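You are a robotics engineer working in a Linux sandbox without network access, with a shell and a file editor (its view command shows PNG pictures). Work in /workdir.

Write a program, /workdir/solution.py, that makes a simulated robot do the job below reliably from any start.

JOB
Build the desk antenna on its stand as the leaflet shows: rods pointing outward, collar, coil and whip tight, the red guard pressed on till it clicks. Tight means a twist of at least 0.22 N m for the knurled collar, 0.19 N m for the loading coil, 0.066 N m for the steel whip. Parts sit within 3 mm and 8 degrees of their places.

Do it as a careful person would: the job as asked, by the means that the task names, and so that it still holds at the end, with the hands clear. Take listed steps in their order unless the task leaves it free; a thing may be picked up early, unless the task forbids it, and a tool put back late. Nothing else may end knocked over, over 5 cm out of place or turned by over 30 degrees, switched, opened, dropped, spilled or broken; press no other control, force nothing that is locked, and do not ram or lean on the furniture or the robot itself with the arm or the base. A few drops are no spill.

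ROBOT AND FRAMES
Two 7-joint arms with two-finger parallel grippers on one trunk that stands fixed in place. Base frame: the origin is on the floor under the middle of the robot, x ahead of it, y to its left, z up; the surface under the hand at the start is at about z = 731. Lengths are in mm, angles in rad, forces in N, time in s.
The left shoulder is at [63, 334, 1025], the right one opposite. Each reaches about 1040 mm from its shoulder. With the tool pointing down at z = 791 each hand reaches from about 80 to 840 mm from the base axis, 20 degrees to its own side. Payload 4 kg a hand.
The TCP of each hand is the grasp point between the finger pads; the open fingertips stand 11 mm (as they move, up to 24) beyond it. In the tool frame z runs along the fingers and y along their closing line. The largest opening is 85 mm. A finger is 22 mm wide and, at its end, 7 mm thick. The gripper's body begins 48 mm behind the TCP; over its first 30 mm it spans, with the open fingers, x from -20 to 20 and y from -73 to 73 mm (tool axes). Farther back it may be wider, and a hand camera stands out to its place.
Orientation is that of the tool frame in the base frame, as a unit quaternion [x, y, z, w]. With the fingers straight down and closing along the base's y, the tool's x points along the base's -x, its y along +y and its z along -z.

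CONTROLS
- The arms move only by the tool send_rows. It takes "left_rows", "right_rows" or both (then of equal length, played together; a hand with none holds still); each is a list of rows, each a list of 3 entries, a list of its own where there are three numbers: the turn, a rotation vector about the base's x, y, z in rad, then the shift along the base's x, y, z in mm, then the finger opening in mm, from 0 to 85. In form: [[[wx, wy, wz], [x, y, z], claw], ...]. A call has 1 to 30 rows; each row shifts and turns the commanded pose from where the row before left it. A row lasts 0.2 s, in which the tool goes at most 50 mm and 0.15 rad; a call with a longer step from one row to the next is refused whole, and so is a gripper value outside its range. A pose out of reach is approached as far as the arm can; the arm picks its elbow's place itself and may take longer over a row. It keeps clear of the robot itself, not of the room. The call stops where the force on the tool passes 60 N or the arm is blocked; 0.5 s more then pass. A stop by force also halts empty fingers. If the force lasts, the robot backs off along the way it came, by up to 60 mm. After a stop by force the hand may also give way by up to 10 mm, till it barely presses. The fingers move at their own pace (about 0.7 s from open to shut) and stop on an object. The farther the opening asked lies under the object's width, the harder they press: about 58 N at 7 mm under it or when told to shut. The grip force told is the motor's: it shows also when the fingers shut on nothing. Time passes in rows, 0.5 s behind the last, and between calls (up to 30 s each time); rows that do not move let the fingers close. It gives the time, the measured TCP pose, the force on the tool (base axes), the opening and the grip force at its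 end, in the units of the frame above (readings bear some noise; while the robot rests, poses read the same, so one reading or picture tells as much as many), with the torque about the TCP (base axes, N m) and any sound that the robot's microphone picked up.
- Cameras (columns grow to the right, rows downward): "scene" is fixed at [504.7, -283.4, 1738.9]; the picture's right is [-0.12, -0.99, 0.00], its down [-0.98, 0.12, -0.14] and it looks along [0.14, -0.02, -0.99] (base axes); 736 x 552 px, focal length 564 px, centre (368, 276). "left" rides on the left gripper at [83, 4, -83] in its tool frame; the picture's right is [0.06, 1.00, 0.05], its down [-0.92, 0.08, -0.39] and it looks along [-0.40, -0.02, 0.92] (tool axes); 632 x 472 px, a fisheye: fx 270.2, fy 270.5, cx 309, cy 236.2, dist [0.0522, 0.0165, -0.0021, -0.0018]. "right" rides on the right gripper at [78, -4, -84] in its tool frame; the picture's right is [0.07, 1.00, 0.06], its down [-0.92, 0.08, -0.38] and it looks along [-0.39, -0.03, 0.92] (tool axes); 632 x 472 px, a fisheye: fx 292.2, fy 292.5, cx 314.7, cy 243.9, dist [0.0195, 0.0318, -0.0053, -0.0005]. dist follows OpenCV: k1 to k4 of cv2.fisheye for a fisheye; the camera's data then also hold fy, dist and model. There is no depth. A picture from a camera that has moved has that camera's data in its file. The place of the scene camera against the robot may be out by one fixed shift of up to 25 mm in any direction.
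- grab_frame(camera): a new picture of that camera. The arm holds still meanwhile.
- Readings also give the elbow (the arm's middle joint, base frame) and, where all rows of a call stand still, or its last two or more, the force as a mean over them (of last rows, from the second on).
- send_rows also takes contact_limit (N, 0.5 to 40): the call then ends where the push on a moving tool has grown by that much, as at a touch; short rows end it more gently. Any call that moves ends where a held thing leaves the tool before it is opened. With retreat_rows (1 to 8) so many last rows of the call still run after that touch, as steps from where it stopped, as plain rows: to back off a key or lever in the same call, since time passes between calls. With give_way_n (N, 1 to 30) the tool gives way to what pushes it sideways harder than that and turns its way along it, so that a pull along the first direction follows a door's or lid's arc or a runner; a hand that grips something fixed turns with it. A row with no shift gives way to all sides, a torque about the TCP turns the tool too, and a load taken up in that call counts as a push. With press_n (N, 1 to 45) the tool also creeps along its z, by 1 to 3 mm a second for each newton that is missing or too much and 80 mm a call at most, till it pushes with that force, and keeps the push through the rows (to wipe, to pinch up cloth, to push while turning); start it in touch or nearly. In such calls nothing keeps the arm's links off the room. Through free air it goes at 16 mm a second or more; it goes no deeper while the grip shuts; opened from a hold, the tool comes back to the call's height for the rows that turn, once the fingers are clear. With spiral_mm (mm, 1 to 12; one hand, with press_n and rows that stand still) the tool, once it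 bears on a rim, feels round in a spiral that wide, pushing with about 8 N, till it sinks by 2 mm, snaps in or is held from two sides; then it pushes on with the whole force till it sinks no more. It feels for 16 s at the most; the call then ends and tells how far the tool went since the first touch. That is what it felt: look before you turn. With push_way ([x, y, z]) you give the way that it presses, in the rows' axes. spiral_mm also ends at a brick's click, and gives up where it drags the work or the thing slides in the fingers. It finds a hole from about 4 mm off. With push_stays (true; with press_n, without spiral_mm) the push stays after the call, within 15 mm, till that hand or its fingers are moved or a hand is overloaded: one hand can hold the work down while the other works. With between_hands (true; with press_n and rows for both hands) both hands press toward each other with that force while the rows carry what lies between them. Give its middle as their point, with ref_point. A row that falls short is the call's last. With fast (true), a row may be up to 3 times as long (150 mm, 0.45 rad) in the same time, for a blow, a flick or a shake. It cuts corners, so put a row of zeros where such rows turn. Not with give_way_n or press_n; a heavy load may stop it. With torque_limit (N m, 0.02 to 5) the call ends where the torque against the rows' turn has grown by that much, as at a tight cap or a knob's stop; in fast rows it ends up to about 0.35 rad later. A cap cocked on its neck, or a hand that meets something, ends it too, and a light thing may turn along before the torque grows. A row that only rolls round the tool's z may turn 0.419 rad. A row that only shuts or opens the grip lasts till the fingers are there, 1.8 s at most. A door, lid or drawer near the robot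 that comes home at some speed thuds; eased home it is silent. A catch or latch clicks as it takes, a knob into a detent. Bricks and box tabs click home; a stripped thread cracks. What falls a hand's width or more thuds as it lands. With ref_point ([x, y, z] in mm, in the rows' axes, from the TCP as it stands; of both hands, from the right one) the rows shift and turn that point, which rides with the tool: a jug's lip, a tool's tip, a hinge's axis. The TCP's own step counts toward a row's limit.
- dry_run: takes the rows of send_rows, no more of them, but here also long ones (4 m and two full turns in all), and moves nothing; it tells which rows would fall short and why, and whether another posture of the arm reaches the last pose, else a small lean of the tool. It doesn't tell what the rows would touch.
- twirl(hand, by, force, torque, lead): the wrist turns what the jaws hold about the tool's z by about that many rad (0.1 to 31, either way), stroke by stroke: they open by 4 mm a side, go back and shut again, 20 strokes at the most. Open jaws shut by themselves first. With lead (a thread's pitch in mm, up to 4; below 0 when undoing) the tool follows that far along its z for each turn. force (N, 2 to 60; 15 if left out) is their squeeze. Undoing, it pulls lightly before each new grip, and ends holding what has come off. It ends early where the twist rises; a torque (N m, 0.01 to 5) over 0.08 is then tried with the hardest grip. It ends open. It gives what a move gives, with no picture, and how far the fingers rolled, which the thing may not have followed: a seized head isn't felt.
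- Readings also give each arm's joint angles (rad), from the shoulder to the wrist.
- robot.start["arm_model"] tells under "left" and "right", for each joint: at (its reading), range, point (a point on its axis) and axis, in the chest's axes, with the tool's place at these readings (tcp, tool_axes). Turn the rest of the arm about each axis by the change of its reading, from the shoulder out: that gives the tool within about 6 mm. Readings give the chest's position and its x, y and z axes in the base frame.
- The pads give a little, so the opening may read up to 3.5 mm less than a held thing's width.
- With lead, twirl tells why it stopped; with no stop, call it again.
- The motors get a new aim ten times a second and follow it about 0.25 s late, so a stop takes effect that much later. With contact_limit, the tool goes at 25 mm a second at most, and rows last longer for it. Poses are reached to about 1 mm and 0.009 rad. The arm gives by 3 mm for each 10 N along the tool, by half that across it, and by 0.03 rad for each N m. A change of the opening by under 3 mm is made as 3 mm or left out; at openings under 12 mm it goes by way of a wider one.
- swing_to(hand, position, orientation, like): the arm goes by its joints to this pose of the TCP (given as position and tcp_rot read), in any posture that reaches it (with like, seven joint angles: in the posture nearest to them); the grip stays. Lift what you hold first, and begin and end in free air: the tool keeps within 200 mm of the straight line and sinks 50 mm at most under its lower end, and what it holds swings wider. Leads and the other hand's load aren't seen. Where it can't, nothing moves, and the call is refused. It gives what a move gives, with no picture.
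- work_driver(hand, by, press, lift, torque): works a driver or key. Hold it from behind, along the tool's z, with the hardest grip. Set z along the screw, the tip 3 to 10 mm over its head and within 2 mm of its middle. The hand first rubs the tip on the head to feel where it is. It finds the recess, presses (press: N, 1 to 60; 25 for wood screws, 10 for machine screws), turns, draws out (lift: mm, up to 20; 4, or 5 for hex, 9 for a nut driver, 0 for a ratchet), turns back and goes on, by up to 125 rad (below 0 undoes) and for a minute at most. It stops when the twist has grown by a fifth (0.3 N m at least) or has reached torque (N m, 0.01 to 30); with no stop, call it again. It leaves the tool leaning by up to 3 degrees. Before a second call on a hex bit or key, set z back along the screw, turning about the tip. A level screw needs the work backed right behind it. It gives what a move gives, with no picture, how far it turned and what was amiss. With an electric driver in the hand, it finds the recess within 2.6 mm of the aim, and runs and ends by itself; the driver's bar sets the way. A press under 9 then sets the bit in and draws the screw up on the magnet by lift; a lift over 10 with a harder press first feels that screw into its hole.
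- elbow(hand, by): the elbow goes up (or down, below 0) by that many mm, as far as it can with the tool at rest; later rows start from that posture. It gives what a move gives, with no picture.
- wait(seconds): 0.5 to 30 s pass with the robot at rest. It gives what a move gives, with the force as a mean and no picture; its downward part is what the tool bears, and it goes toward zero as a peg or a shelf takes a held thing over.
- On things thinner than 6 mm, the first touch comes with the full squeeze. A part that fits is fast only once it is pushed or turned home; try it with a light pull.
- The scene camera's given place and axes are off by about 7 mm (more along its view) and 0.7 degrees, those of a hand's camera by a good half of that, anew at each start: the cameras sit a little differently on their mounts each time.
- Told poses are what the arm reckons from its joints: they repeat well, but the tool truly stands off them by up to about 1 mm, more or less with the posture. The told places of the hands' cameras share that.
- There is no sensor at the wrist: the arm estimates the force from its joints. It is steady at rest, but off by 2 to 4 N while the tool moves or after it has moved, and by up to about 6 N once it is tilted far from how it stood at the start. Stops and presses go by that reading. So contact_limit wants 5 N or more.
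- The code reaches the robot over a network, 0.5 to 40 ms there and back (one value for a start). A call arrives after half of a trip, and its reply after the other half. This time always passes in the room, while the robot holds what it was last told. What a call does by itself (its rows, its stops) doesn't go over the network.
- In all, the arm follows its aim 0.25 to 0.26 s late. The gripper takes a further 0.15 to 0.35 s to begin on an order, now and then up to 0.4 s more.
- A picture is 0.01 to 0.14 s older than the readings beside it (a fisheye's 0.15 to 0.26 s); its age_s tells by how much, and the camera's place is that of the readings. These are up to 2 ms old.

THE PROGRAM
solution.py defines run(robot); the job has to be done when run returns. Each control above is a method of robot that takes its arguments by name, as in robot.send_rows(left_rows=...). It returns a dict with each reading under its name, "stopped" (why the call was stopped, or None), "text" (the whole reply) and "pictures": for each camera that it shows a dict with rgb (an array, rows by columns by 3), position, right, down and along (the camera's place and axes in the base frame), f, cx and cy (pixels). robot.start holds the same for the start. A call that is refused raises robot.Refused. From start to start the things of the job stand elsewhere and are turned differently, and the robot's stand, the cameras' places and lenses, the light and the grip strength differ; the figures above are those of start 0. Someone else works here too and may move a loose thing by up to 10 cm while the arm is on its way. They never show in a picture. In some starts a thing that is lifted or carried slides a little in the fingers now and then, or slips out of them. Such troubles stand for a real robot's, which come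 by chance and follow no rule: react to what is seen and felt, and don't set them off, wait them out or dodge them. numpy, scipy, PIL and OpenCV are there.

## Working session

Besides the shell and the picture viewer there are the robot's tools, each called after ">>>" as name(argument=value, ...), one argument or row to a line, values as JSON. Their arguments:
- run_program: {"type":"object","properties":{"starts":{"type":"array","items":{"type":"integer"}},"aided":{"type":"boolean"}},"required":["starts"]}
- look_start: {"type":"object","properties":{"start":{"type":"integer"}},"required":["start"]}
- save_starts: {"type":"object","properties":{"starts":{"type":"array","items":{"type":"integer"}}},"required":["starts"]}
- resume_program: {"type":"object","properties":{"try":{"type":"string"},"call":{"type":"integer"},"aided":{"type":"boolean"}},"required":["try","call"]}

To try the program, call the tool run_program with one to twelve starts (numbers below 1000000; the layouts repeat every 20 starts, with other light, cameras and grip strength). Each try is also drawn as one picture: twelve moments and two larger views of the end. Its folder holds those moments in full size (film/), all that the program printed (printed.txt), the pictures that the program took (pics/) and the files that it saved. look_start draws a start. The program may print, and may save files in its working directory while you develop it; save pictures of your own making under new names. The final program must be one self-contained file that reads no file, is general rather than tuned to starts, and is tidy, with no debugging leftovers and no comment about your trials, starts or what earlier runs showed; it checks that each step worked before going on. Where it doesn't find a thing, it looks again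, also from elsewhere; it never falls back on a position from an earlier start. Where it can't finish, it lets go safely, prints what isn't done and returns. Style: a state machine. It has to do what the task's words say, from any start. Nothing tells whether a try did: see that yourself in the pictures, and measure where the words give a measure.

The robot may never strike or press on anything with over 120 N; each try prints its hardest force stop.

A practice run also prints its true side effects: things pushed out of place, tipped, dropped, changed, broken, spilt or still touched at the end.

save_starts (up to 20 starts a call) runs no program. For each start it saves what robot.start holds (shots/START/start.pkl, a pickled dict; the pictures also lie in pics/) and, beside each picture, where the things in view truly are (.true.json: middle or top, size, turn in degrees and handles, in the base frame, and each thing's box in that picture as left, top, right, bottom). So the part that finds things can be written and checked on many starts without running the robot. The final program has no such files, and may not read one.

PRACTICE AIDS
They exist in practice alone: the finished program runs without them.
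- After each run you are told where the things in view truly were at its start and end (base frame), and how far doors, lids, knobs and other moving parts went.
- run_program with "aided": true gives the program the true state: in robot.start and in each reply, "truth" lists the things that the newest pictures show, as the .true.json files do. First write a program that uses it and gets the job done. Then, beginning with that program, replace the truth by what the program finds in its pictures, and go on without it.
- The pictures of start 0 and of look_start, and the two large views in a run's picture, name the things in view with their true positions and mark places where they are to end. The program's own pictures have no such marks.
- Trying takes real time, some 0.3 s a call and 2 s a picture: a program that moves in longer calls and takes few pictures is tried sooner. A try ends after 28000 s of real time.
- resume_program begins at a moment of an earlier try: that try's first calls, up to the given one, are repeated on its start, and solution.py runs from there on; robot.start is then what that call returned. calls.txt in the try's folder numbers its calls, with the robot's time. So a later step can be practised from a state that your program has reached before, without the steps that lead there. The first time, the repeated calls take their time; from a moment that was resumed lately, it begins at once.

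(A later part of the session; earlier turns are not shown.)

```bash
cd /workdir && cat src/i_job.py
```

```text
# ---------------------------------------------------------------- the job

@dataclass(frozen=True)
class Step:
    """A step of the leaflet. Heights are those of the part's foot over the table, at the nominal size."""
    kind: Kind
    ledges: tuple           # where it may catch on its way down; the first is the top of what takes it
    seat: float
    travel: float = 0.0     # how far above its seat it may stop before it is screwed or pressed
    pitch: float = 0.0
    turns: float = 0.0
    tight: float = 0.0      # the least twist in N m


STEPS = [
    Step(SLEEVE, (162, 92, 76), 22),
    Step(HUB, (162, 92), 76),
    *[Step(ROD, (94,), 80)] * 4,
    Step(DISC, (162, 132), 106),
    Step(COLLAR, (162, 132), 120, travel=10.5, pitch=1.5, turns=6.7, tight=0.22),
    Step(INSULATOR, (162,), 134),
    Step(COIL, (162,), 152, travel=7.5, pitch=1.0, turns=5.1, tight=0.19),
    Step(WHIP, (203,), 196, travel=5.0, pitch=0.8, turns=3.6, tight=0.066),
    Step(GUARD, (288,), 278, travel=4.0),
]
SURVEY = [(430, -720, 0), (450, -400, 0), (450, -60, 0), (640, 0, 23), (640, -270, 23), (640, -530, 23), (620, -780, 23)]
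SEEN = 0.22                 # the least match of a thing that is really there
SPARE_TURNS = 6             # how much longer than it should a part is screwed at the most
DRAGGED = 15 * DEG          # a turn of the held stand that only a tight part can bring about
TRIES = 10                  # how often one step may go wrong

State = Enum('State', 'SURVEY CALIBRATE FIND CHOOSE FETCH PICK SET_DOWN CARRY INSERT STEADY SCREW TIGHTEN RELEASE PRESS '
                      'CHECK RECOVER SEARCH WITHDRAW DONE')


class Gauge:
    """Measures a twist. The torque reading has a new error after each move, so it takes many readings."""
    SCATTER = 0.11

    def __init__(self):
        self.idle, self.loaded = [], []

    def twist(self, count):
        """The mean twist in the last so many readings, and its standard error."""
        return np.mean(self.loaded[-count:]) - np.mean(self.idle), self.SCATTER * math.sqrt(1 / count + 1 / len(self.idle))

    def proves(self, least):
        return any(twist - 3.3 * error > least for twist, error in map(self.twist, range(1, len(self.loaded) + 1)))


class Builder:
    """The state machine. Each state is the method of its name, which returns the next state."""

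    def __init__(self, robot):
        self.bench = Bench()
        self.arm, self.room = Arm(robot, self.bench, 'right'), Room(self.bench)
        self.helper = Helper(Arm(robot, self.bench, 'left'), self.room)
        self.views = []
        self.stand, self.loose, self.mounted = None, [], []
        self.slide = np.zeros(3)    # how the stand has yet to be slid for the left hand to reach it
        self.at_first = []          # the parts as they lay at the beginning
        self.part = self.plan = None
        self.hold = None            # the tool in the frame of the part, while it is in the hand
        self.looks_held = None      # the part in the tool's frame as the camera has it
        self.mounting = False       # whether the part goes to the stand, or to a better place on the table
        self.target = None
        self.arc = (0.0, 0.0)       # the angles between which the hand swings while it screws
        self.above = 0.0            # how far the part still has to be screwed down
        self.turns, self.gauge = 0.0, Gauge()
        self.unsure = []            # lying parts whose ends have not been told apart yet
        self.put_aside = []
        self.shunned = []           # holds that failed in this step
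        self.troubles, self.failed = 0, None

    @property
    def step(self):
        return STEPS[min(len(self.mounted), len(STEPS) - 1)]

    @property
    def scale(self):
        return self.bench.scale

    def run(self, state=State.SURVEY, last=(State.DONE,)):
        while state not in last:
            try:
                state = getattr(self, state.name.lower())()
            except (Trouble, self.arm.robot.Refused) as trouble:
                self.troubles, self.failed = self.troubles + 1, state
                print(f'{self.step.kind.name}, {state.name.lower()}: {trouble}')
                if self.troubles > TRIES:
                    raise CannotFinish(str(trouble))
                if self.part and state is not State.WITHDRAW:
                    state = State.RECOVER

    def give_up(self):
        """Puts down what is in the hand and takes the hand away."""
        self.troubles = TRIES - 3
        with contextlib.suppress(CannotFinish):
            if self.part:
                self.run(State.RECOVER, (State.CHOOSE, State.SEARCH))
            if self.stand:
                self.run(State.WITHDRAW)

    # ------------------------------------------------------------ moving and looking

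    def travel(self, goal, opening=SHUT):
        """Takes the hand, with what it holds, to a pose."""
        load = np.zeros((0, 4))
        if self.hold:
            points = self.hold.inverse()(self.part.kind.shape.hull * self.scale)
            points = points[np.unique(np.round(points / 7), axis=0, return_index=True)[1]]
            load = np.column_stack([points, np.ones(len(points))])
        move(self.arm, goal, opening, self.room.obstacles(self.hold and self.part), load)

    def look_at(self, point, distance, side=EZ):
        """A picture of a point from about that far off on one side of it."""
        camera, ray = np.array([80.0, 0, -84]), unit(np.array([-0.2, 0, 1]))
        leans = [np.zeros(3), *(angle * DEG * level(way * DEG) for angle in (12, 25, 40) for way in range(0, 360, 45))]
        axes = [hand(spin * DEG, lean) for spin in range(0, 360, 30) for lean in leans]
        tools = [Pose(point - R @ (camera + ray * distance * far), R) for far in (1, 1.3, 1.7, 2.4) for R in axes]
        costs = strain(tools) + [25 * angle_between(-tool.R @ ray, side) ** 2 - 4 * -tool.R[2, 2]
                                 + 8 * length(tool(camera) - point) / distance
                                 + 0.5 * length(tool.R - self.arm.tool.R) for tool in tools]
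        order = np.argsort(costs)[:400]
        gaps = self.room.obstacles().clearance([tools[i] for i in order], (25, OPEN), airborne=True)
        costs = costs[order] + excess(gaps, 29, 10)
        for i in np.argsort(costs)[:24:8]:
            if np.isfinite(costs[i]):
                with contextlib.suppress(NoWay):
                    self.travel(tools[order[i]], SHUT if self.hold else OPEN)
                    return self.arm.look()
        raise NoWay('no free place to look from')

    def look_round(self, point, distance, slant, ways):
        """Pictures of a point from some ways round it, in degrees from its far side."""
        for way in ways:
            with contextlib.suppress(NoWay):
                yield self.look_at(point, distance, unit(EZ + slant * level(bearing(point - SHOULDER) + way * DEG)))

    def nominal(self, height):
        return self.bench.table + height * self.scale

    # ------------------------------------------------------------ getting to know the bench

    def survey(self):
        self.helper.park()
        for back in (0, 60):
            for x, y, lean in SURVEY:
                self.travel(Pose(np.array([x - back, y + back, 1000.0]), hand(0, -lean * DEG * EY)), OPEN)
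                self.views.append(self.arm.look())
            found = find_stand(self.views)
            if found:
                self.stand = found
                self.room.things = [found]
                return State.CALIBRATE
        raise CannotFinish('the stand was not found')

    def calibrate(self):
        """Looks at the stand with the hand spun and leant, which shows how the camera is mounted."""
        outward = bearing(self.stand.pose.p - SHOULDER)
        above = self.stand.pose.p + (162 * self.scale + 50) * EZ - 20 * level(outward)
        for spin, lean, way in ((-110, 0, 0), (-90, 27, 180), (-30, 0, 0), (0, 30, -90), (50, 0, 0), (90, 27, 0), (150, 0, 0)):
            axes = [hand(outward + spin * DEG, share * lean * DEG * level(outward + way * DEG)) for share in (1, 0.6, -1, 0)]
            tools = [within_reach(Pose(above - 120 * R[:, 2] * [1, 1, 0], R), 690) for R in axes]
            with contextlib.suppress(NoWay):
                self.travel(tools[np.isfinite(strain(tools)).argmax()])
                self.views.append(self.arm.look())
        calibrate(self.bench, [self.stand], self.views, (12, 9, 6, 4, 3))
        square_up(self.stand, self.views)
        if match(self.stand, self.views) < SEEN:
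            raise CannotFinish('the camera could not be calibrated on the stand')
        return State.FIND

    def vacant(self, points):
        """Which points lie on the bench and not on a known thing."""
        free = within_bench(points[:, 0], points[:, 1])
        for thing in self.room.things:
            free &= np.linalg.norm((points - middle_of(thing, self.bench))[:, :2], axis=1) > thing.kind.size + 3
        return free

    def find(self):
        wanted = [HUB, SLEEVE, COLLAR, ROD, ROD, ROD, ROD, COIL, GUARD, FULL_HOLDER, DISC, INSULATOR]
        views, self.room.things = self.views, [self.stand]
        for again in (False, True):
            if again and wanted:
                self.room.carve(self.views)
                views = list(self.sweep(np.array([550, -400, self.bench.table]), 650))
            for kind in dict.fromkeys(wanted):
                ups = rests(kind) if again else [EX] if kind in (COIL, GUARD) else [EZ]
                found = detect(kind, views, ups, self.vacant, 3 + wanted.count(kind))
                kit = np.mean([thing.pose.p for thing in self.room.things], 0)
                found = [(score - length(thing.pose.p - kit) ** 2 / 1e6 * (kind is INSULATOR), thing)
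                         for score, thing in found if score > SEEN + 0.08 * (kind.colour == 'pale')]
                for _, thing in sorted(found, key=lambda pair: -pair[0])[:wanted.count(kind)]:
                    wanted.remove(kind)
                    self.room.things.append(thing)
        self.unsure = [thing for thing in self.room.things if thing.kind in (COIL, GUARD)]
        calibrate(self.bench, [thing for thing in self.room.things if thing not in self.unsure], self.views, (4, 3, 2, 1.5))
        square_up(self.stand, self.views)
        for holder in [thing for thing in self.room.things if thing.kind is FULL_HOLDER]:
            holder.kind = HOLDER
            self.room.things.append(Thing(WHIP, holder.pose.shifted(WHIP_IN_HOLDER.p * self.scale)))
        self.loose = [thing for thing in self.room.things if thing.kind in GRIPS]
        self.at_first = [copy.copy(thing) for thing in self.loose]
        self.room.carve(self.views)
        self.slide = self.room.best_slide(self.stand, self.loose)
        return State.CHOOSE

    def sweep(self, around, radius):
        """Pictures of the bench within some distance of a point, the nearest first."""
        points = [np.array([x, y, self.bench.table]) for x in (380, 580, 780) for y in range(-900, 200, 200)]
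        points = [point for point in points if length(point - around) < radius]
        while points:
            around = points.pop(int(np.argmin([length(point - around) for point in points])))
            with contextlib.suppress(NoWay):
                yield self.look_at(around, 260)

    def tell_ends(self, thing):
        """A close look shows which end of a lying part is its top."""
        self.part = thing
        view = self.look_at(middle_of(thing, self.bench), 135)
        views = [view.without(self.in_front(thing, view))]
        orient(thing, views, ON_TABLE)
        if match(thing, views) < SEEN:
            raise Trouble(f'the {thing.kind.name} is no longer where it was')
        self.unsure.remove(thing)

    # ------------------------------------------------------------ choosing the next move

    def sockets(self, hub):
        return [hub * Pose((socket + 4 * EZ) * self.scale, turn(bearing(socket) * EZ)) for socket in SOCKETS]

    def seats(self, step):
        """The poses in which a part is in its place."""
        if step.kind is ROD:
            return [pose for pose in self.sockets(self.mounted[1].pose)
                    if all(length(pose.p - rod.pose.p) > 10 for rod in self.mounted[2:])]
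        count = step.kind.folds or 24
        return [self.stand.pose * Pose(step.seat * self.scale * EZ, turn(2 * math.pi * i / count * EZ)) for i in range(count)]

    def seat_like(self, pose):
        return min(self.seats(self.step), key=lambda seat: length(seat.R - pose.R))

    def rise(self, step):
        """How far the hand goes straight up from a mounted part."""
        return self.scale * max(step.ledges[0] - step.seat, step.kind.shape.high[2] - max(GRIPS[step.kind][0].floor, 0)) + 12

    def plan_mounting(self, thing):
        return best_plan(thing, self.seats(self.step), self.rise(self.step), True, self.room.obstacles(thing),
                         self.scale, self.shunned)

    def places(self, thing, up, count=5):
        """Poses of a part in some roomy places, with its side 'up' on top."""
        poses = [resting(thing.kind, up, yaw * DEG, self.bench) for yaw in range(0, 360, 15)]
        return [pose.shifted(spot - pose.R @ thing.kind.shape.middle * [1, 1, 0])
                for spot in self.room.free_spots(thing, self.stand.pose.p + self.slide, count) for pose in poses]

    def plan_putting(self, thing, targets, obstacles):
        """A plan to put a part down. A rod that is hard to reach may be taken with the hand leaning sideways."""
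        for roll in (0, -20, 20)[:3 if thing.kind is ROD else 1] if targets else ():
            tipped = Pose(abs(roll) / 10 * thing.pose.R[2]).turned(turn(roll * DEG * EX), 15 * EZ)
            plan = best_plan(thing, targets, HOVER, False, obstacles, self.scale, self.shunned, tipped)
            if plan:
                return replace(plan, cost=plan.cost + 0.2 * abs(roll))
        return None

    def plan_moving(self, thing, also=()):
        """A plan to stand a part upright in a roomy place, or else to lay it there so that it can be stood up."""
        obstacles, upright = self.room.obstacles(thing, also=also), self.places(thing, EZ)
        plan = self.plan_putting(thing, upright, obstacles)
        if plan or thing.pose.R[2, 2] > 0.9:
            return plan
        plan = self.plan_putting(thing, self.places(thing, EX), obstacles)
        if plan and thing.kind is self.step.kind:
            lying = self.places(thing, EX, 2)[::2]
            sequels = [self.plan_putting(Thing(thing.kind, pose), upright, obstacles) for pose in lying]
            least = min([np.inf, *(sequel.cost for sequel in sequels if sequel)])
            handy = [pose for pose, sequel in zip(lying, sequels) if sequel and sequel.cost < least + 6]
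            plan = self.plan_putting(thing, handy, obstacles) or plan
        return plan and replace(plan, cost=plan.cost + 3)

    def in_the_way(self):
        """The loose parts that the stand would run into on its slide."""
< truncated lines 285-560 >
... it catches. It may have slid some way down in the fingers."""
        arm, step = self.arm, self.step
        ledges = [self.nominal(height) for height in (*step.ledges, step.seat + 4)]
        last, stuck = np.inf, 0
        while stuck < 4:
            above = self.lower(self.target.p[2], ledges)
            caught = above > last - 1.5
            if caught:
                self.update_hold(arm.look())
                above = self.held_pose().p[2] - self.target.p[2]
            if above < max(step.travel * self.scale + 0.8, 2.0) + 7.0 * (caught and (stuck or not step.travel) > 0):
                self.above = np.clip(above, 0, step.turns * step.pitch + 1)
                return State.STEADY if step.pitch else State.RELEASE
            if caught:
                stuck += 1
                if step.kind is HUB and stuck % 2:
                    self.wiggle(4 * stuck * DEG)
                else:
                    arm.stay(3, press_n=9, spiral_mm=2 + stuck, push_way=[0, 0, -1])
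            last = above
        raise Trouble('the part does not go down into its place')

    def wiggle(self, angle):
        """Turns the part to and fro under a light push till it sinks."""
        height = self.held_pose().p[2]
        for by in (angle, -angle, -angle, angle):
            tool, part = self.arm.tool, self.held_pose()
            self.arm.follow([tool.turned(turn(by * i / 6 * EZ), part.p) for i in range(1, 7)], press_n=6, push_way=[0, 0, -1])
            if self.held_pose().p[2] < height - 2:
                return

    def swing(self, angle, drop=0.0, **options):
        """Turns the hand about the post, and reads the torque."""
        arm, count = self.arm, math.ceil(abs(angle) / 0.14 + 1e-6)
        arm.follow([arm.tool.turned(turn(angle * t * EZ), self.target.p).shifted(-drop * t * EZ)
                    for t in np.arange(1, count + 1) / count], **options)
        return arm.moment(self.target.p)

    def loosen_grip(self):
        self.arm.grip(self.plan.width + 8)
        self.gauge.idle.append(self.arm.moment(self.target.p))

    def stroke_angle(self):
        middle = sum(self.arc) / 2
        return middle + wrap(bearing((self.held_pose().R @ self.target.R.T)[:, 0]) - middle)

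    def follow_stand(self):
        """Looks where the stand is now. Tells by how much it was turned along with the part."""
        before = self.stand.pose.R
        self.locate_stand(self.arm.look())
        self.target = Pose(self.seat_like(self.target).p, self.target.R)
        return turn_vector(before @ self.stand.pose.R.T)[2]

    def centre_hand(self):
        tool = (self.target * self.hold).turned(turn(self.stroke_angle() * EZ), self.target.p)
        self.arm.settle(tool.shifted(self.above * EZ), 0.6)

    def steady(self):
        """The left hand holds the stand down."""
        self.helper.hold(self.stand)
        self.follow_stand()
        self.arc = self.stroke(self.target * self.hold, self.target.p, 0)
        self.turns, self.gauge = 0.0, Gauge()
        return State.SCREW

    def screw(self):
        """One stroke with a light grip. Toward the end of the thread it goes in short steps and feels for the twist."""
        arm, step, gauge = self.arm, self.step, self.gauge
        begin, end = self.arc
        if self.turns > step.turns + SPARE_TURNS:
            raise Trouble('the part does not get tight')
        if self.turns:
            self.helper.press()
            gauge.idle.append(self.swing(begin - self.stroke_angle(), rest=2))
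            if self.follow_stand() > DRAGGED:
                return State.TIGHTEN
            self.centre_hand()
        arm.squeeze(self.plan.width, 30)
        gauge.loaded, left, resists = [], self.stroke_angle() - end, False
        while left > 0.03 and not resists:
            first, angle = self.stroke_angle(), min(max(2 * math.pi * (step.turns - 1.3 - self.turns), 0.14), left)
            drop = min(self.above, step.pitch * angle / (2 * math.pi))
            gauge.loaded.append(self.swing(-angle, drop, torque_limit=0.65))
            turned = first - self.stroke_angle()
            resists = turned < angle - 0.15 or len(gauge.idle) > 3 and gauge.proves(0)
            left, self.above = left - angle, self.above - drop * turned / angle
            self.turns += max(turned, 0.1) / (2 * math.pi)
        self.loosen_grip()
        return State.TIGHTEN if resists or self.turns > step.turns else State.SCREW

    def tighten(self):
        """Short strokes with the hardest grip, till the twist is surely enough.

        That is so where the readings prove it, where it drags the stand from under the left hand,
        or where the pads have slipped for long at a high enough mean reading.
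        """
        tight, gauge, angle = self.step.tight, self.gauge, 0.1 if self.helper.holding else 0.03
        gauge.loaded, dragged, done = [], 0.0, False
        self.swing(np.clip(self.stroke_angle(), self.arc[1], max(self.arc[1], self.arc[0] - 7 * angle)) - self.stroke_angle())
        while self.turns < self.step.turns + SPARE_TURNS:
            gauge.idle += [self.swing(angle) for _ in range(7)]
            self.follow_stand()
            self.centre_hand()
            self.arm.grip(SHUT)
            for _ in range(7):
                if not done:
                    gauge.loaded.append(self.swing(-angle))
                    self.turns += angle / (2 * math.pi)
                    dragged += self.follow_stand() if gauge.twist(1)[0] > 0.2 else 0.0
                    done = gauge.proves(tight) or self.helper.holding and dragged > DRAGGED
            self.loosen_grip()
            twist, error = gauge.twist(len(gauge.loaded))
            if done or len(gauge.loaded) > 20 and error < 0.3 * tight < twist - 0.5 * tight:
                self.swing(-self.stroke_angle())
                self.centre_hand()
                return State.RELEASE
            if twist < 0.5 * tight:
                break
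        return State.SCREW

    def release(self):
        if self.hold:
            self.let_go(8 if self.step.kind is ROD else 14, self.rise(self.step))
        self.part.pose = self.target
        self.helper.leave()
        return State.CHECK

    @property
    def unclicked(self):
        return self.step.kind is GUARD and not any(sound in self.arm.heard for sound in ('click', 'snap'))

    def press(self):
        """Pushes on the guard with the shut fingertips, harder and harder, till it clicks.

        They bear flat on it, or with their low edge on its middle where the hand has to lean.
        The guard jams if it tilts, so they are kept from drifting aside.
        """
        arm, top = self.arm, self.part.pose(GUARD.shape.high[2] * self.scale * EZ)
        outward = bearing(top - SHOULDER)
        aim = top + 8 * EZ + min(self.troubles, 1.2) * level(outward + 2.4 * self.troubles)
        leans = np.array([0, 2, *range(5, 27, 3)]) * DEG
        axes = [hand(outward, lean * level(outward - 90 * DEG)) for lean in leans]
        tools = [Pose(aim - R @ [-10.5 * (lean > 3 * DEG), 0, fingertip(SHUT)], R) for R, lean in zip(axes, leans)]
        over = tools[np.argmin(strain(tools) + 100 * leans ** 2 + 5 * (leans > 3 * DEG))]
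        self.travel(over.shifted(8 * EZ))
        arm.settle(over, 0.5)
        way, touch = -5 * EZ, over.p

        def aside():
            drift = (arm.tool.p - touch) * [1, 1, 0]
            return arm.give() - unit(drift) * min(2.5 * length(drift), 3)

        try:
            arm.shift(way, 2)
            while self.unclicked and arm.force[2] < 22 and arm.tool.p[2] > over.p[2] - 16:
                touch = arm.tool.p if arm.force[2] < 7 else touch
                way = way + aside() - 2.5 * EZ
                arm.follow([arm.tool.shifted(aside() - 2.5 * EZ)], rest=2)
            for push in (26, 30, 34, 38, 42, *[45] * 6):
                if self.unclicked and arm.force[2] > 15:
                    arm.follow([arm.tool.shifted(aside())], rest=5, press_n=push, push_way=unit(way).tolist())
        finally:
            arm.lift_off()
            arm.rise(25)
            arm.grip(OPEN)
        if self.unclicked:
            raise Trouble('the guard does not click')
        return State.CHECK

    def in_place(self, view):
        """Whether a picture shows the part on its seat, rather than over it or not at all."""
        part = self.part
        self.locate_stand(view)
        seat = self.seat_like(part.pose)
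        yaws, droops = (np.arange(-5, 6), (0, 2, 4)) if part.kind is ROD else (np.arange(-4, 5, 2) * (part.kind is HUB), (0,))

        def best(heights):
            options = [Thing(part.kind, seat * Pose(height * EZ, turn(DEG * np.array([0, droop, yaw]))))
                       for height, droop, yaw in itertools.product(heights, droops, set(yaws))]
            return max(((match(thing, [view], 0.3), thing) for thing in options), key=lambda pair: pair[0])

        score, seen = best(range(-1, 3 + 3 * self.unclicked))
        if score < max(0.6 * SEEN, 0.7 * best(range(4, 16, 2))[0]):
            return False
        part.pose = Pose(seat.p, turn(bearing(fit(seen, [view], SPINNING, FINE, seat.p).pose.R[:, 0]) * EZ))
        return True

    def check(self):
        part = self.part
        views = itertools.chain([self.arm.look()], self.look_round(middle_of(part, self.bench), 220, 0.6, (110, -110, 180)))
        if not any(map(self.in_place, views)):
            raise Trouble('the part does not show in its place')
        if self.unclicked:
            return State.PRESS
        print(f'{part.kind.name}: in place')
        self.loose.remove(part)
        self.mounted.append(part)
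        self.part, self.shunned, self.troubles, self.arm.heard = None, [], 0, ''
        return State.CHOOSE

    # ------------------------------------------------------------ when something went wrong

    def recover(self):
        """Tries again with the part if it is still in the hand, or else frees the hand to look for it."""
        arm, part = self.arm, self.part
        self.helper.leave()
        if self.failed is State.PRESS:
            return State.CHECK
        if self.failed is State.RELEASE:
            return State.RELEASE
        if self.hold and arm.width > 2:
            if self.failed is State.CARRY and self.troubles % 2:
                return State.CARRY
            if self.failed in (State.CARRY, State.INSERT, State.SET_DOWN) and self.plan.targets != [part.pose]:
                self.plan = replace(self.plan, targets=[part.pose])
                self.shunned.append(self.plan.hold)
                if self.failed is State.INSERT:
                    self.lift()
                return State.SET_DOWN
            if arm.asked == SHUT:
                self.lower(part.pose.p[2], ())
        if self.hold:
            part.pose, self.hold = self.held_pose(), None
        if self.failed not in (State.CHOOSE, State.SEARCH):
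            arm.grip(max(arm.asked, self.plan.opening))
            arm.rise(self.rise(self.step) if part.pose.p[2] > self.nominal(60) else HOVER)
        return State.SEARCH

    def search(self):
        """Looks for the part in hand: round where it was last, then farther and farther off."""
        part, kind = self.part, self.part.kind
        for group in (self.loose, self.unsure, self.room.things):
            if part in group:
                group.remove(part)
        place = np.array([*middle_of(part, self.bench)[:2], self.bench.table])
        near = self.look_round(place, 270 + 150 * (length(place - self.stand.pose.p) < 100), 0.45, (90, 180, -90))
        views, tried = [], []
        for view in itertools.chain(near, self.sweep(place, 1200)):
            views = [view, *views[:3]]
            found = [(score - 0.1, thing) for score, thing in [(match(part, views), copy.copy(part)), *self.on_post(kind, views)]]
            for score, thing in found + detect_anywhere(kind, views, self.room.things)[:4] if views[1:] else ():
                middle = middle_of(thing, self.bench)
                if score > 0.8 * SEEN and all(length(middle - other) > 15 for other in tried) and not self.look_alike(thing):
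                    tried.append(middle)
                    if self.examine(thing):
                        part.pose = thing.pose
                        self.loose.append(part)
                        self.room.things.append(part)
                        return State.CHOOSE
        raise CannotFinish(f'the {kind.name} was not found')

    def on_post(self, kind, views):
        """The best match of the part on its way into its place, where it may have fallen or caught."""
        step = self.step
        options = [Thing(kind, seat.shifted(height * EZ)) for seat in self.seats(step)[:4 if kind.folds else 1]
                   for height in np.arange(0, (step.ledges[0] - step.seat) * self.scale + 1, 1.5) if kind is step.kind]
        return sorted(((match(thing, views), thing) for thing in options), key=lambda pair: -pair[0])[:1]

    def look_alike(self, thing):
        """Whether the first pictures show the same there, while the real part lay elsewhere."""
        middle = middle_of(thing, self.bench)
        return (any(part.kind is thing.kind for part in self.at_first)
                and all(length(middle - middle_of(part, self.bench)) > 35 for part in self.at_first)
                and length((middle - self.stand.pose.p)[:2]) > 85
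                and match(thing, nearest_views(self.views, middle, 3)) > 0.6 * SEEN)

    def examine(self, thing):
        """Close pictures from three sides show how a part lies. Tells whether it is really there."""
        middle = middle_of(thing, self.bench)
        others = list(self.room.things)
        self.room.things.append(thing)
        try:
            views = [*self.look_round(middle, 160, 0.6, (110, -110)), *self.look_round(middle, 160, 0, (0,))]
            views = [view.without(self.in_front(thing, view)) for view in views]
        finally:
            self.room.things = others
        if len(views) < 2:
            return False
        score = settle_pose(thing, views)
        for other_score, other in self.on_post(thing.kind, views):
            if length((other.pose.p - thing.pose.p)[:2]) < 8 and other_score > 0.75 * score:
                thing.pose = other.pose
        return score > SEEN and not self.look_alike(thing)

    def withdraw(self):
        away = self.stand.pose.p + 300 * level(bearing(SHOULDER - self.stand.pose.p) + 60 * DEG)
        self.travel(within_reach(Pose(np.array([max(away[0], 380), away[1], self.bench.table + 330]),
                                      hand(bearing(away - SHOULDER)))), OPEN)
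        return State.DONE


def run(robot):
    builder = Builder(robot)
    try:
        builder.run()
        print('The antenna is built.')
    except CannotFinish as reason:
        builder.give_up()
        print(f'Stopped: {reason}. Not done:', ', '.join(step.kind.name for step in STEPS[len(builder.mounted):]))
```

```bash
cd /workdir && sed -n 283,562p src/i_job.py
```

```text
    def in_the_way(self):
        """The loose parts that the stand would run into on its slide."""
        track = cKDTree((self.stand.pose.p + np.linspace(0, self.slide, 20))[:, :2])
        return [thing for thing in self.loose if track.query(self.room.surface(thing)[:, :2])[0].min() < 60 * self.scale + 8]

    def hemmed_in(self):
        """The loose parts that would be hard to get at once the hub and its rods are on."""
        hub = self.seats(STEPS[1])[0]
        antenna = [Thing(HUB, hub), *(Thing(ROD, pose) for pose in self.sockets(hub))]
        for thing in self.loose:
            near = length(middle_of(thing, self.bench) - self.stand.pose.p) < 230
            if near and thing not in self.put_aside and thing.kind not in (SLEEVE, HUB):
                now, then = self.plan_moving(thing), self.plan_moving(thing, antenna)
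                if now and (not then or then.cost > now.cost + 3):
                    yield thing

    def candidates(self, wanted):
        """Groups of parts of which one should be taken next, the most pressing first."""
        if not self.mounted:
            yield from ([thing] for thing in itertools.chain(self.in_the_way(), self.hemmed_in()))
        yield wanted
        for thing in sorted(self.loose, key=lambda thing: length(thing.pose.p - wanted[0].pose.p)):
            if thing not in wanted + self.put_aside and length(thing.pose.p - wanted[0].pose.p) < 150:
                yield [thing]

    def choose(self):
        if len(self.mounted) == len(STEPS):
            return State.WITHDRAW
        while self.unsure:
            self.tell_ends(self.unsure[0])
        if self.slide.any() and not self.mounted and not self.in_the_way():
            return State.FETCH
        kind = self.step.kind
        wanted = [thing for thing in self.loose if thing.kind is kind]
        if not wanted:
            self.part = Thing(kind, Pose(np.array([550, -400, self.bench.table])))
            return State.SEARCH
        for group in self.candidates(wanted):
            options = []
            for thing in group:
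                plan = self.plan_mounting(thing) if thing.kind is kind else None
                options += [(plan.cost, True, thing, plan)] if plan else []
            for thing in group if min([np.inf, *(option[0] for option in options)]) > 10 else ():
                plan = self.plan_moving(thing)
                options += [(plan.cost + 9 + 20 * self.put_aside.count(thing), False, thing, plan)] if plan else []
            if options:
                _, self.mounting, self.part, self.plan = min(options, key=lambda option: option[0])
                return State.PICK
        self.part = wanted[0]
        raise Trouble(f'no way to take hold of the {kind.name}')

    # ------------------------------------------------------------ taking and putting

    def held_pose(self):
        return self.arm.tool * self.hold.inverse()

    def in_front(self, thing, view):
        """The known things that are nearer to the camera than this one."""
        def distance(other):
            return length(middle_of(other, self.bench) - view.camera.p)
        return [other for other in self.room.things if other.kind not in (STAND, HOLDER) and distance(other) < distance(thing)]

    def fetch(self):
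        """Slides the stand by its post. One that does not slide easily stays where it is: it needs no holding."""
        arm, stand, foot, slide = self.arm, self.stand, self.stand.pose.p, self.slide
        self.part, self.slide = None, np.zeros(3)
        if not slide.any():
            self.slide = self.room.best_slide(stand, self.loose) * (self.troubles < 3)
            return State.CHOOSE
        tools = [Pose(foot + (108 * self.scale + fingertip(10)) * EZ, hand(bearing(slide) + side * DEG)) for side in (-90, 90)]
        grasp, rise = tools[strain(tools).argmin()], 54 * self.scale + 15
        self.travel(grasp.shifted(rise * EZ), 35)
        if not self.locate_stand(arm.look()):
            self.seek_stand()
            raise Trouble('the stand was no longer where it had been')
        try:
            arm.follow(straight(arm.tool, grasp.shifted(stand.pose.p - foot), 5), contact_limit=8)
            arm.take(9.5 * self.scale)
            taken = arm.tool.p
            arm.shift(slide, 5, contact_limit=14)
            stand.pose = stand.pose.shifted((arm.tool.p - taken) * [1, 1, 0])
        finally:
            arm.grip(35)
            arm.rise(rise)
        if not self.locate_stand(arm.look()):
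            self.seek_stand()
        return State.CHOOSE

    def pick(self):
        arm, part, plan = self.arm, self.part, self.plan
        self.shunned.append(plan.hold)
        self.travel((part.pose * plan.tipped * plan.hold).shifted(HOVER * EZ), plan.opening)
        view = arm.look()
        views = [view.without(self.in_front(part, view))]
        seen = fit(Thing(part.kind, part.pose), views, ON_TABLE, (5, 3, 2, 1.5))
        if match(seen, views, 0.2) < 0.7 * SEEN or length(seen.pose.p - part.pose.p) > 4:
            self.shunned.pop()
            raise Trouble(f'the {part.kind.name} is no longer where it was')
        part.pose = seen.pose
        grasp = part.pose * plan.tipped * plan.hold
        arm.settle(grasp.shifted(HOVER * EZ), 1.0)
        for _ in range(2):
            if not arm.follow(straight(arm.tool, grasp, 5), contact_limit=8):
                break
        if length(grasp.p - arm.tool.p) > 3:
            raise Trouble('the hand met something on its way down')
        arm.settle(grasp, 0.5)
        arm.take(plan.width)
        self.hold = centred((part.pose * plan.tipped).inverse() * arm.tool, plan.hold)
        self.note_hold(arm.look())
        self.shunned.pop()
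        if self.mounting and self.over_seat():
            return State.INSERT
        self.lift()
        if part.kind is WHIP and self.holder_hangs():
            raise Trouble('the holder hangs on the whip')
        return State.CARRY if self.mounting else State.SET_DOWN

    def holder_hangs(self):
        """Whether the whip has lifted its holder along."""
        view, whip = self.arm.look(), Thing(WHIP, self.held_pose())
        stays, *hangs = (match(Thing(HOLDER, pose * Pose(-WHIP_IN_HOLDER.p * self.scale)), [view.without([whip])], 0.1)
                         for pose in (self.part.pose, *(whip.pose.shifted(-sag * EZ) for sag in (0, 2, 4, 6))))
        return max(hangs) > max(stays, (0.6 + 0.2 * self.troubles) * SEEN)

    def over_seat(self):
        """Whether the part has come to lie right on its way into its place."""
        part = self.part.pose
        self.target = self.seat_like(part)
        return length((self.target.p - part.p)[:2]) < 3 and length(self.target.R - part.R) < 0.2

    def lift(self):
        """Lifts the part straight up; gently and clear of the post if it is on the stand."""
        part = self.held_pose()
        if length((part.p - self.stand.pose.p)[:2]) > 35:
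            self.arm.shift(HOVER * EZ, 12)
            return
        goal = self.arm.tool.shifted(max(self.nominal(self.step.ledges[0]) + 12 - part.p[2], 5) * EZ)
        if all(self.arm.follow(straight(self.arm.tool, goal, 5), contact_limit=9) for _ in range(2)):
            raise Trouble('the part does not come off the stand')

    def note_hold(self, view):
        """Notes how the part looks in the hand right after it was taken."""
        across = unit(np.cross(view.tool.R[:, 1], view.tool(20 * EZ) - view.camera.p))
        seen = fit(Thing(self.part.kind, self.held_pose()), [view], np.array([[*across, 0, 0, 0]]), FINE)
        self.looks_held = view.tool.inverse() * seen.pose

    def update_hold(self, view):
        """Follows a part that has plainly slid down or tilted between the pads."""
        tool, kind = view.tool, self.part.kind
        if kind in (ROD, WHIP):         # these show too few edges
            return
        closing, pads, was = tool.R[:, 1], tool((fingertip(view.opening) - 8) * EZ), tool * self.looks_held
        down = unit(np.cross(closing, np.cross(closing, EZ)))
        freedoms = np.array([[*down, 0, 0, 0], [0, 0, 0, *closing]])

        def merit(thing):
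            return match(thing, [view], 0.1)

        options = [Thing(kind, was.shifted(slide * down).turned(turn(tilt * DEG * closing), pads))
                   for slide in range(0, 13, 2) for tilt in range(-8, 9, 4)]
        best = max((fit(one, [view], freedoms, FINE, pads) for one in sorted(options, key=merit)[-4:]), key=merit)
        change = best.pose * was.inverse()
        if (change(pads) - pads) @ down > 2.2 and merit(best) > 1.25 * merit(Thing(kind, was)) + 0.05:
            self.hold = (change * self.held_pose()).inverse() * tool
            self.looks_held = tool.inverse() * best.pose

    def lower(self, goal, ledges):
        """Goes straight down till the part touches something, slowly where a touch is to be expected."""
        path, drop = [self.arm.tool], self.arm.tool.p[2] - self.held_pose().p[2]
        while path[-1].p[2] - drop > goal - 2.5:
            foot = path[-1].p[2] - drop
            path.append(path[-1].shifted(-EZ * (1.2 if any(-6 < foot - z < 7 for z in (*ledges, goal)) else 5)))
        if len(path) > 1:
            self.arm.follow(path[1:], contact_limit=7)
        return self.held_pose().p[2] - goal

    def let_go(self, spare, rise):
        self.part.pose, self.hold = self.held_pose(), None
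        self.arm.grip(self.plan.width + spare)
        self.arm.rise(rise)

    def best_place(self, targets, rise):
        options = placings(self.hold, targets, rise, self.plan.width + 8, self.room.obstacles(self.part))
        options = options or placings(self.plan.hold, targets, rise, self.plan.width + 8, self.room.obstacles(self.part))
        if not options:
            raise Trouble('no room to put the part')
        return options[0][1]

    def set_down(self):
        target = self.best_place(self.plan.targets, HOVER)
        self.travel((target * self.hold).shifted(30 * EZ))
        self.update_hold(self.arm.look())
        self.arm.settle((target * self.hold).shifted(22 * EZ), 0.6)
        if self.lower(target.p[2], [target.p[2] + 5]) > 2:
            self.lower(target.p[2], ())
        self.let_go(16, HOVER)
        self.part.pose = target.shifted((self.part.pose.p - target.p) * [1, 1, 0])
        self.put_aside.append(self.part)
        if self.put_aside.count(self.part) > TRIES:
            raise CannotFinish(f'no good hold on the {self.part.kind.name}')
        return State.CHOOSE

    # ------------------------------------------------------------ mounting

    def locate_stand(self, view):
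        """Brings the stand and what is on it to where a picture shows them. Tells whether it does."""
        things = [self.stand, *self.mounted]
        held = [Thing(self.part.kind, self.held_pose() if self.hold else self.part.pose)] if self.part else []
        sights = [[view.without(things[i + 1:] + held)] for i in range(len(things))]
        before = [thing.pose for thing in things]
        rods = [(thing, views) for thing, views in zip(things, sights) if thing.kind is ROD]
        if self.helper.way_back:
            spin = max((turn(yaw * DEG * EZ) for yaw in np.arange(-42, 7, 1.5)), key=lambda spin: 0.5 * np.trace(spin) + sum(
                match(Thing(ROD, rod.pose.turned(spin, before[0].p)), views, 0.2) for rod, views in rods))
            for thing in things:
                thing.pose = thing.pose.turned(spin, before[0].p)
        fit_together(things, sights, ON_TABLE[:2 + (len(things) > 2)], (5, 3, 2, 1.5), self.stand.pose.p)
        seen = max(match(thing, views, 0.05) for thing, views in zip(things, sights))
        if seen < 0.6 * SEEN or length(self.stand.pose.p - before[0].p) > 8:
            for thing, pose in zip(things, before):
                thing.pose = pose
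            return False
        return True

    def seek_stand(self):
        """Looks for the stand from farther off, when it is not where it was."""
        things, was = [self.stand, *self.mounted], self.stand.pose.p
        self.arm.rise(60)
        held = [Thing(self.part.kind, self.hold.inverse())] if self.hold else []
        views = [view.without([Thing(thing.kind, view.tool * thing.pose) for thing in held])
                 for view in self.look_round(was, 430, 0.3, (110, -110))] or [self.arm.look()]
        for score, found in detect(STAND, views, [EZ], lambda points: np.linalg.norm(points - was, axis=1) < 160)[:1]:
            if score > 0.7 * SEEN:
                options = [[Thing(thing.kind, thing.pose.turned(turn(yaw * DEG * EZ), was).shifted(found.pose.p - was))
                            for thing in things] for yaw in range(0, 360, 3)]
                best = max(options, key=lambda option: sum(match(thing, views) for thing in option[2:7] or option[:1]))
                for thing, seen in zip(things, best):
                    thing.pose = seen.pose
                return
        raise Trouble('the stand is no longer where it was')

    def stroke(self, tool, axis, rise):
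        """From which angle to which the hand can swing easily about the post."""
        angles = np.arange(-18, 19) * 10 * DEG
        tools = [tool.turned(turn(angle * EZ), axis) for angle in angles]
        costs = column_costs(tools, rise, self.plan.width + 10, self.room.obstacles(self.part))
        costs += [100 * (abs(spin_of(other) - spin_of(tool) - angle) > 1) for other, angle in zip(tools, angles)]
        first = last = 18
        while last - first < 23:
            below, above = (costs[i] if 0 <= i < len(costs) else np.inf for i in (first - 1, last + 1))
            if min(below, above) > min(costs[18], 5) + 3 and last - first >= 4:
                break
            first, last = (first - 1, last) if below < above else (first, last + 1)
        return angles[last], angles[first]

    def carry(self):
        arm, step = self.arm, self.step
        target = self.best_place(self.seats(step), self.rise(step))
        back = self.stroke(target * self.hold, target.p, self.rise(step))[0] if step.pitch else 0.0

        def hover():
            return (target.turned(turn(back * EZ), target.p) * self.hold).shifted(((step.ledges[0] - step.seat) * self.scale + 10) * EZ)

        for again in (False, True):
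            self.travel(hover())
            view = arm.look()
            self.update_hold(view)
            if self.locate_stand(view) or again:
                break
            self.seek_stand()
            target = self.best_place(self.seats(step), self.rise(step))
        self.target = target = self.seat_like(target)
        arm.settle(hover())
        return State.INSERT

    def insert(self):
        """Lowers the part, and feels for the way where it catches. It may have slid some way down in the fingers."""
        arm, step = self.arm, self.step
        ledges = [self.nominal(height) for height in (*step.ledges, step.seat + 4)]
```

```bash
cd /workdir && cat devtail.py build.sh lg.sh; tail -5 solution.py; diff <(cat prod.py devtail.py) solution.py | head
```

```text
# ======== development only
import sys,time,pickle,traceback,os
np.set_printoptions(suppress=True,precision=1,linewidth=200)
_run=run
TN={'stand':'antenna stand','sleeve':'copper sleeve','hub':'cross hub','rod':'radial rod','disc':'clamp disc','collar':'knurled collar','insulator':'insulator','coil':'loading coil','whip':'steel whip','guard':'tip guard'}
class Spy:
    def __init__(s,r):
        s.r=r; s.start=r.start; s.Refused=r.Refused; s.n=0; s.truth=r.start.get('truth') or []; s.f=open('replies.pkl','wb'); s.keep('start',{},r.start)
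        s.dropped=set(); s.rng=np.random.default_rng(int(time.time()*1e6)%2**32); s.state=None
    def keep(s,name,k,a):
        a=dict(a); a['pictures']={c:{x:y for x,y in p.items() if x!='rgb'} for c,p in (a.get('pictures') or {}).items()}; pickle.dump((name,k,a),s.f); s.f.flush()
    B=rel=None
    def watch(s,a):
        B=s.B
        if not(B and B.hold): s.rel=None; return ''
        T=[x for x in s.truth if x['name']==TN[B.part.kind.name]]
        if not T: return ''
        tool=Pose(np.array(a['right_position']),Rotation.from_quat(a['right_tcp_rot']).as_matrix()); c=(tool*B.hold.inverse())(B.part.kind.shape.middle*B.scale)
        x=min(T,key=lambda x:length(x['centre']-c)); rel=tool.inverse()(x['centre']); out=f"| z{x['foot_top_z'][0]:.0f} y{x['yaw']:.0f} t{x['tilt']}"
        if s.rel is None or B.arm.asked>0: s.rel=rel
        elif length(rel-s.rel)>2: out+=f"\n! SLID {B.part.kind.name} call {s.n} {tool.R@(rel-s.rel)} t{x['tilt']}"; s.rel=rel
        return out
    def __getattr__(s,name):
        def call(**k):
            B=s.B
            if DROPS and name=='send_rows' and B and B.hold and s.state=='carry' and len(k.get('right_rows',()))>=10 and len(B.mounted) not in s.dropped:
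                s.dropped.add(len(B.mounted))
                if s.rng.random()<DROPS.get(B.part.kind.name,0):
                    rows=k['right_rows']; i=int(s.rng.integers(0,len(rows)-6))
                    call(right_rows=rows[:i]+[[r[0],r[1],min(85,B.plan.width+10)] for r in rows[i:i+5]]); a=dict(call(right_rows=[[[0,0,0],[0,0,0],0]]))
                    print('! INJECTED DROP',B.part.kind.name,'call',s.n,'height',round(B.held_pose().p[2]-B.bench.table+sum(r[1][2] for r in rows[:i+1]))); a['stopped']='the held thing left the tool'; return a
            s.n+=1
            try: a=getattr(s.r,name)(**k)
            except s.Refused as e: print('  #',s.n,name,'REFUSED',e); s.keep(name,k,{'refused':str(e)}); raise
            s.keep(name,k,a)
            if name=='grab_frame': s.truth=a.get('truth') or []; print('  #',s.n,'pic')
            elif name=='dry_run':
                if any('would fall short' in x for x in a): print('  #',s.n,'SHORT',a['text'][29:200])
            else:
                s.truth=a.get('truth') or []
                o={x:y for x,y in k.items() if not x.endswith('rows') and x!='push_way'}
                ex={x[:30]:y for x,y in a.items() if not x.startswith(('left_','right_','chest','stopped','stops')) and 'joints allow' not in x and x not in('text','pictures','truth','clock')}
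                if 'left_rows' in k: print('  #',s.n,'LEFT',len(k['left_rows']),o,a['left_position'],a['left_ft_force'],a['left_joint angles'],'RF',a['right_ft_force'],a['stopped'],ex); return a
                print('  #',s.n,a['clock'],len(k.get('right_rows',())),*[f'{x[:7]}={y}' for x,y in o.items()],np.array(a['right_position']),'F',np.array(a['right_ft_force']),'T',a['right_wrist_torque'][2],'w',a['right_grip_width'],int(a['right_grip_force']),'q',np.array(a['right_joint angles'])[[2,4,5,6]],(a['stopped'] or '').replace('(right hand)','').split(';')[0][:110],ex or '',s.watch(a))
            return a
        return call
def verr(B,t):
    c=t.pose(t.kind.shape.middle*B.scale); T=[x for x in B.arm.robot.truth if x['name']==TN.get(t.kind.name)]
    if not T: return ''
    x=min(T,key=lambda x:length(x['centre']-c)); return f"{t.kind.name[:4]}{c-x['centre']} y{x['yaw']:.0f} t{x['tilt']}"
def wrapm(name,after=None):
    f=getattr(Builder,name)
    def g(B,*a,**k):
        B.arm.robot.B=B
        state=name.upper() in State.__members__
        if state:
            B.arm.robot.state=name
            print('>',name,B.step.kind.name,'call',B.arm.robot.n,'cpu',round(time.process_time()),'wall',round(time.time()-T0))
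            if B.stand is not None and B.room.things[1:]: snap(B,name)
        r=f(B,*a,**k)
        if after: print('=',name,after(B,r))
        return r
    setattr(Builder,name,g)
class P_(pickle.Pickler):
    def persistent_id(s,o):
        if isinstance(o,Kind): return [k for k,v in globals().items() if v is o][0]
        if isinstance(o,type) and globals().get(o.__name__) is o and o.__module__==__name__: return o.__name__
class U_(pickle.Unpickler):
    def persistent_load(s,i): return globals()[i]
def snap(B,name):
    os.makedirs('snap',exist_ok=True)
    if getattr(B,'_cl',None)!=id(B.room.clutter): B._cl=id(B.room.clutter); np.savez_compressed('snap/room.npz',c=B.room.clutter,b=B.room.bare)
    d={k:v for k,v in vars(B).items() if k not in('arm','helper','room','views','_cl') and not isinstance(v,View)}
    P_(open(f'snap/{B.arm.robot.n}_{name}.pkl','wb')).dump((d,B.room.things,B.arm.asked))
def unsnap(B,f):
    d,things,asked=U_(open(f,'rb')).load(); vars(B.bench).update(vars(d.pop('bench'))); vars(B).update(d); B.room.things=things; B.arm.asked=asked
    z=np.load(os.path.dirname(f)+'/room.npz'); B.room.clutter,B.room.bare=z['c'],z['b']
def held(B): return verr(B,Thing(B.part.kind,B.held_pose())) if B.hold else ''
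AFTER={'survey':lambda B,r:(round(B.bench.table,1),round(B.scale,3),verr(B,B.stand)),
 'calibrate':lambda B,r:(B.bench.mount.p,round(B.bench.table,1),round(B.scale,3),verr(B,B.stand)),
 'find':lambda B,r:f"{B.bench.mount.p} {B.bench.table:.1f} {B.scale:.3f} yaw {bearing(B.stand.pose.R[:,0])/DEG:.1f} "+' '.join(f'{t.kind.name[:4]}{t.pose.p[:2].astype(int)}{match(t,nearest_views(B.views,t.pose.p,4)):.2f}' for t in B.room.things),
 'choose':lambda B,r:B.part and B.plan and f"{B.part.kind.name} {B.part.pose.p} mount={B.mounting} cost {B.plan.cost:.1f} lean {length(lean_of(B.part.pose*B.plan.hold))/DEG:.0f}>{length(lean_of(B.plan.targets[0]*B.plan.hold))/DEG:.0f} open+{B.plan.opening-B.plan.width:.0f}",
 'update_hold':lambda B,r:f"{B.hold.p-B.plan.hold.p} {held(B)}",
 'steady':lambda B,r:f"{len(B.helper.way_back)} {B.helper.arm.tool.p} z{10*B.helper.arm.tool.R[:,2]} x{10*B.helper.arm.tool.R[:,0]} F{B.helper.arm.force} q{B.helper.arm.reading('joint angles')}",
 'locate_stand':lambda B,r:f"{r} {B.stand.pose.p} {verr(B,B.stand)} "+(f"hub {B.mounted[1].pose.p} {bearing(B.mounted[1].pose.R[:,0])/DEG:.1f} {verr(B,B.mounted[1])}" if B.step.kind is ROD else ''),
 'lower':lambda B,r:f'above {r:.1f} {B.held_pose().p}',
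 'screw':lambda B,r:f'{B.gauge.twist(1)[0]:.2f} turns {B.turns:.2f} above {B.above:.1f} {held(B)} {verr(B,B.stand)}',
 'tighten':lambda B,r:f'{r.name} n {len(B.gauge.loaded)} twist {B.gauge.twist(len(B.gauge.loaded))[0]:.2f} last3 {B.gauge.twist(3)[0]:.2f} sd {np.std(B.gauge.idle):.3f} grip {B.arm.strength:.0f} {held(B)} {verr(B,B.stand)}',
 'stroke':lambda B,r:np.array(r)/DEG,
 'examine':lambda B,r:r,
 'search':lambda B,r:B.part and f'{B.part.pose.p} up {B.part.pose.R[2]*10} {verr(B,B.part)}',
 'release':lambda B,r:' '.join(verr(B,t) for t in [B.stand]+[t for t in B.mounted[:-1] if t.kind in(COLLAR,COIL)]+B.mounted[-1:])}
for _n in {s.name.lower() for s in State}-{'done'}|set(AFTER):
    if hasattr(Builder,_n): wrapm(_n,AFTER.get(_n))
_match=match
def match(t,views,*a):
    r=_match(t,views,*a); who=sys._getframe(1).f_code.co_name
    if who in('pick','in_place','tell_ends','calibrate','look_alike') or t.kind is HOLDER: print('   match',who,t.kind.name,round(float(r),2))
    return r
_sp=settle_pose
def settle_pose(t,views):
    r=_sp(t,views); print('= settle_pose',t.kind.name,round(float(r),2),t.pose.p,t.pose.R[2]*10); return r
_uf=Arm.unflip
def unflip(a):
    print('! UNFLIP',a.side,a.robot.n,a.reading('joint angles')); _uf(a); print('! ->',a.reading('joint angles'))
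Arm.unflip=unflip
RESUME=None
DROPS={}
def run(robot):
    global T0
    T0=time.time(); out=sys.stdout; sys.stdout=open('log.txt','w',buffering=1)
    spy=Spy(robot)
    if RESUME and robot.start['clock']>0:
        n,name=os.path.basename(RESUME)[:-4].split('_',1); spy.n=int(n)
        def survey(B): unsnap(B,RESUME); return State[name.upper()]
        Builder.survey=survey
    try: _run(spy)
    except Exception: traceback.print_exc(file=sys.stdout)
    finally: sys.stdout=out
    print(open('log.txt').read().splitlines()[-1][:150])
#!/bin/sh
# build.sh -> prod.py ; build.sh dev [snapfile] -> solution.py with logging (optionally resuming) ; build.sh final -> solution.py = prod.py
cd /workdir; cat src/[a-z]_*.py > prod.py
[ "$1" = dev ] && cat prod.py devtail.py > solution.py
[ -n "$2" ] && echo "RESUME='/workdir/$2'" >> solution.py
[ "$1" = final ] && cp prod.py solution.py
python3 -c "import prod,solution"
#!/bin/sh
# short digest of runs
for d in "$@"; do echo "== $d $(grep -c 'in place$' $d/log.txt) placed; $(grep '^>' $d/log.txt | tail -1)"; grep -v -e '^  #' -e '^[>=]' -e 'in place$' -e '   match' $d/log.txt | cut -c1-150 | uniq -c | sed 's/^ *1 //' | tail -${N:-14}; done
        Builder.survey=survey
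    try: _run(spy)
    except Exception: traceback.print_exc(file=sys.stdout)
    finally: sys.stdout=out
    print(open('log.txt').read().splitlines()[-1][:150])
```

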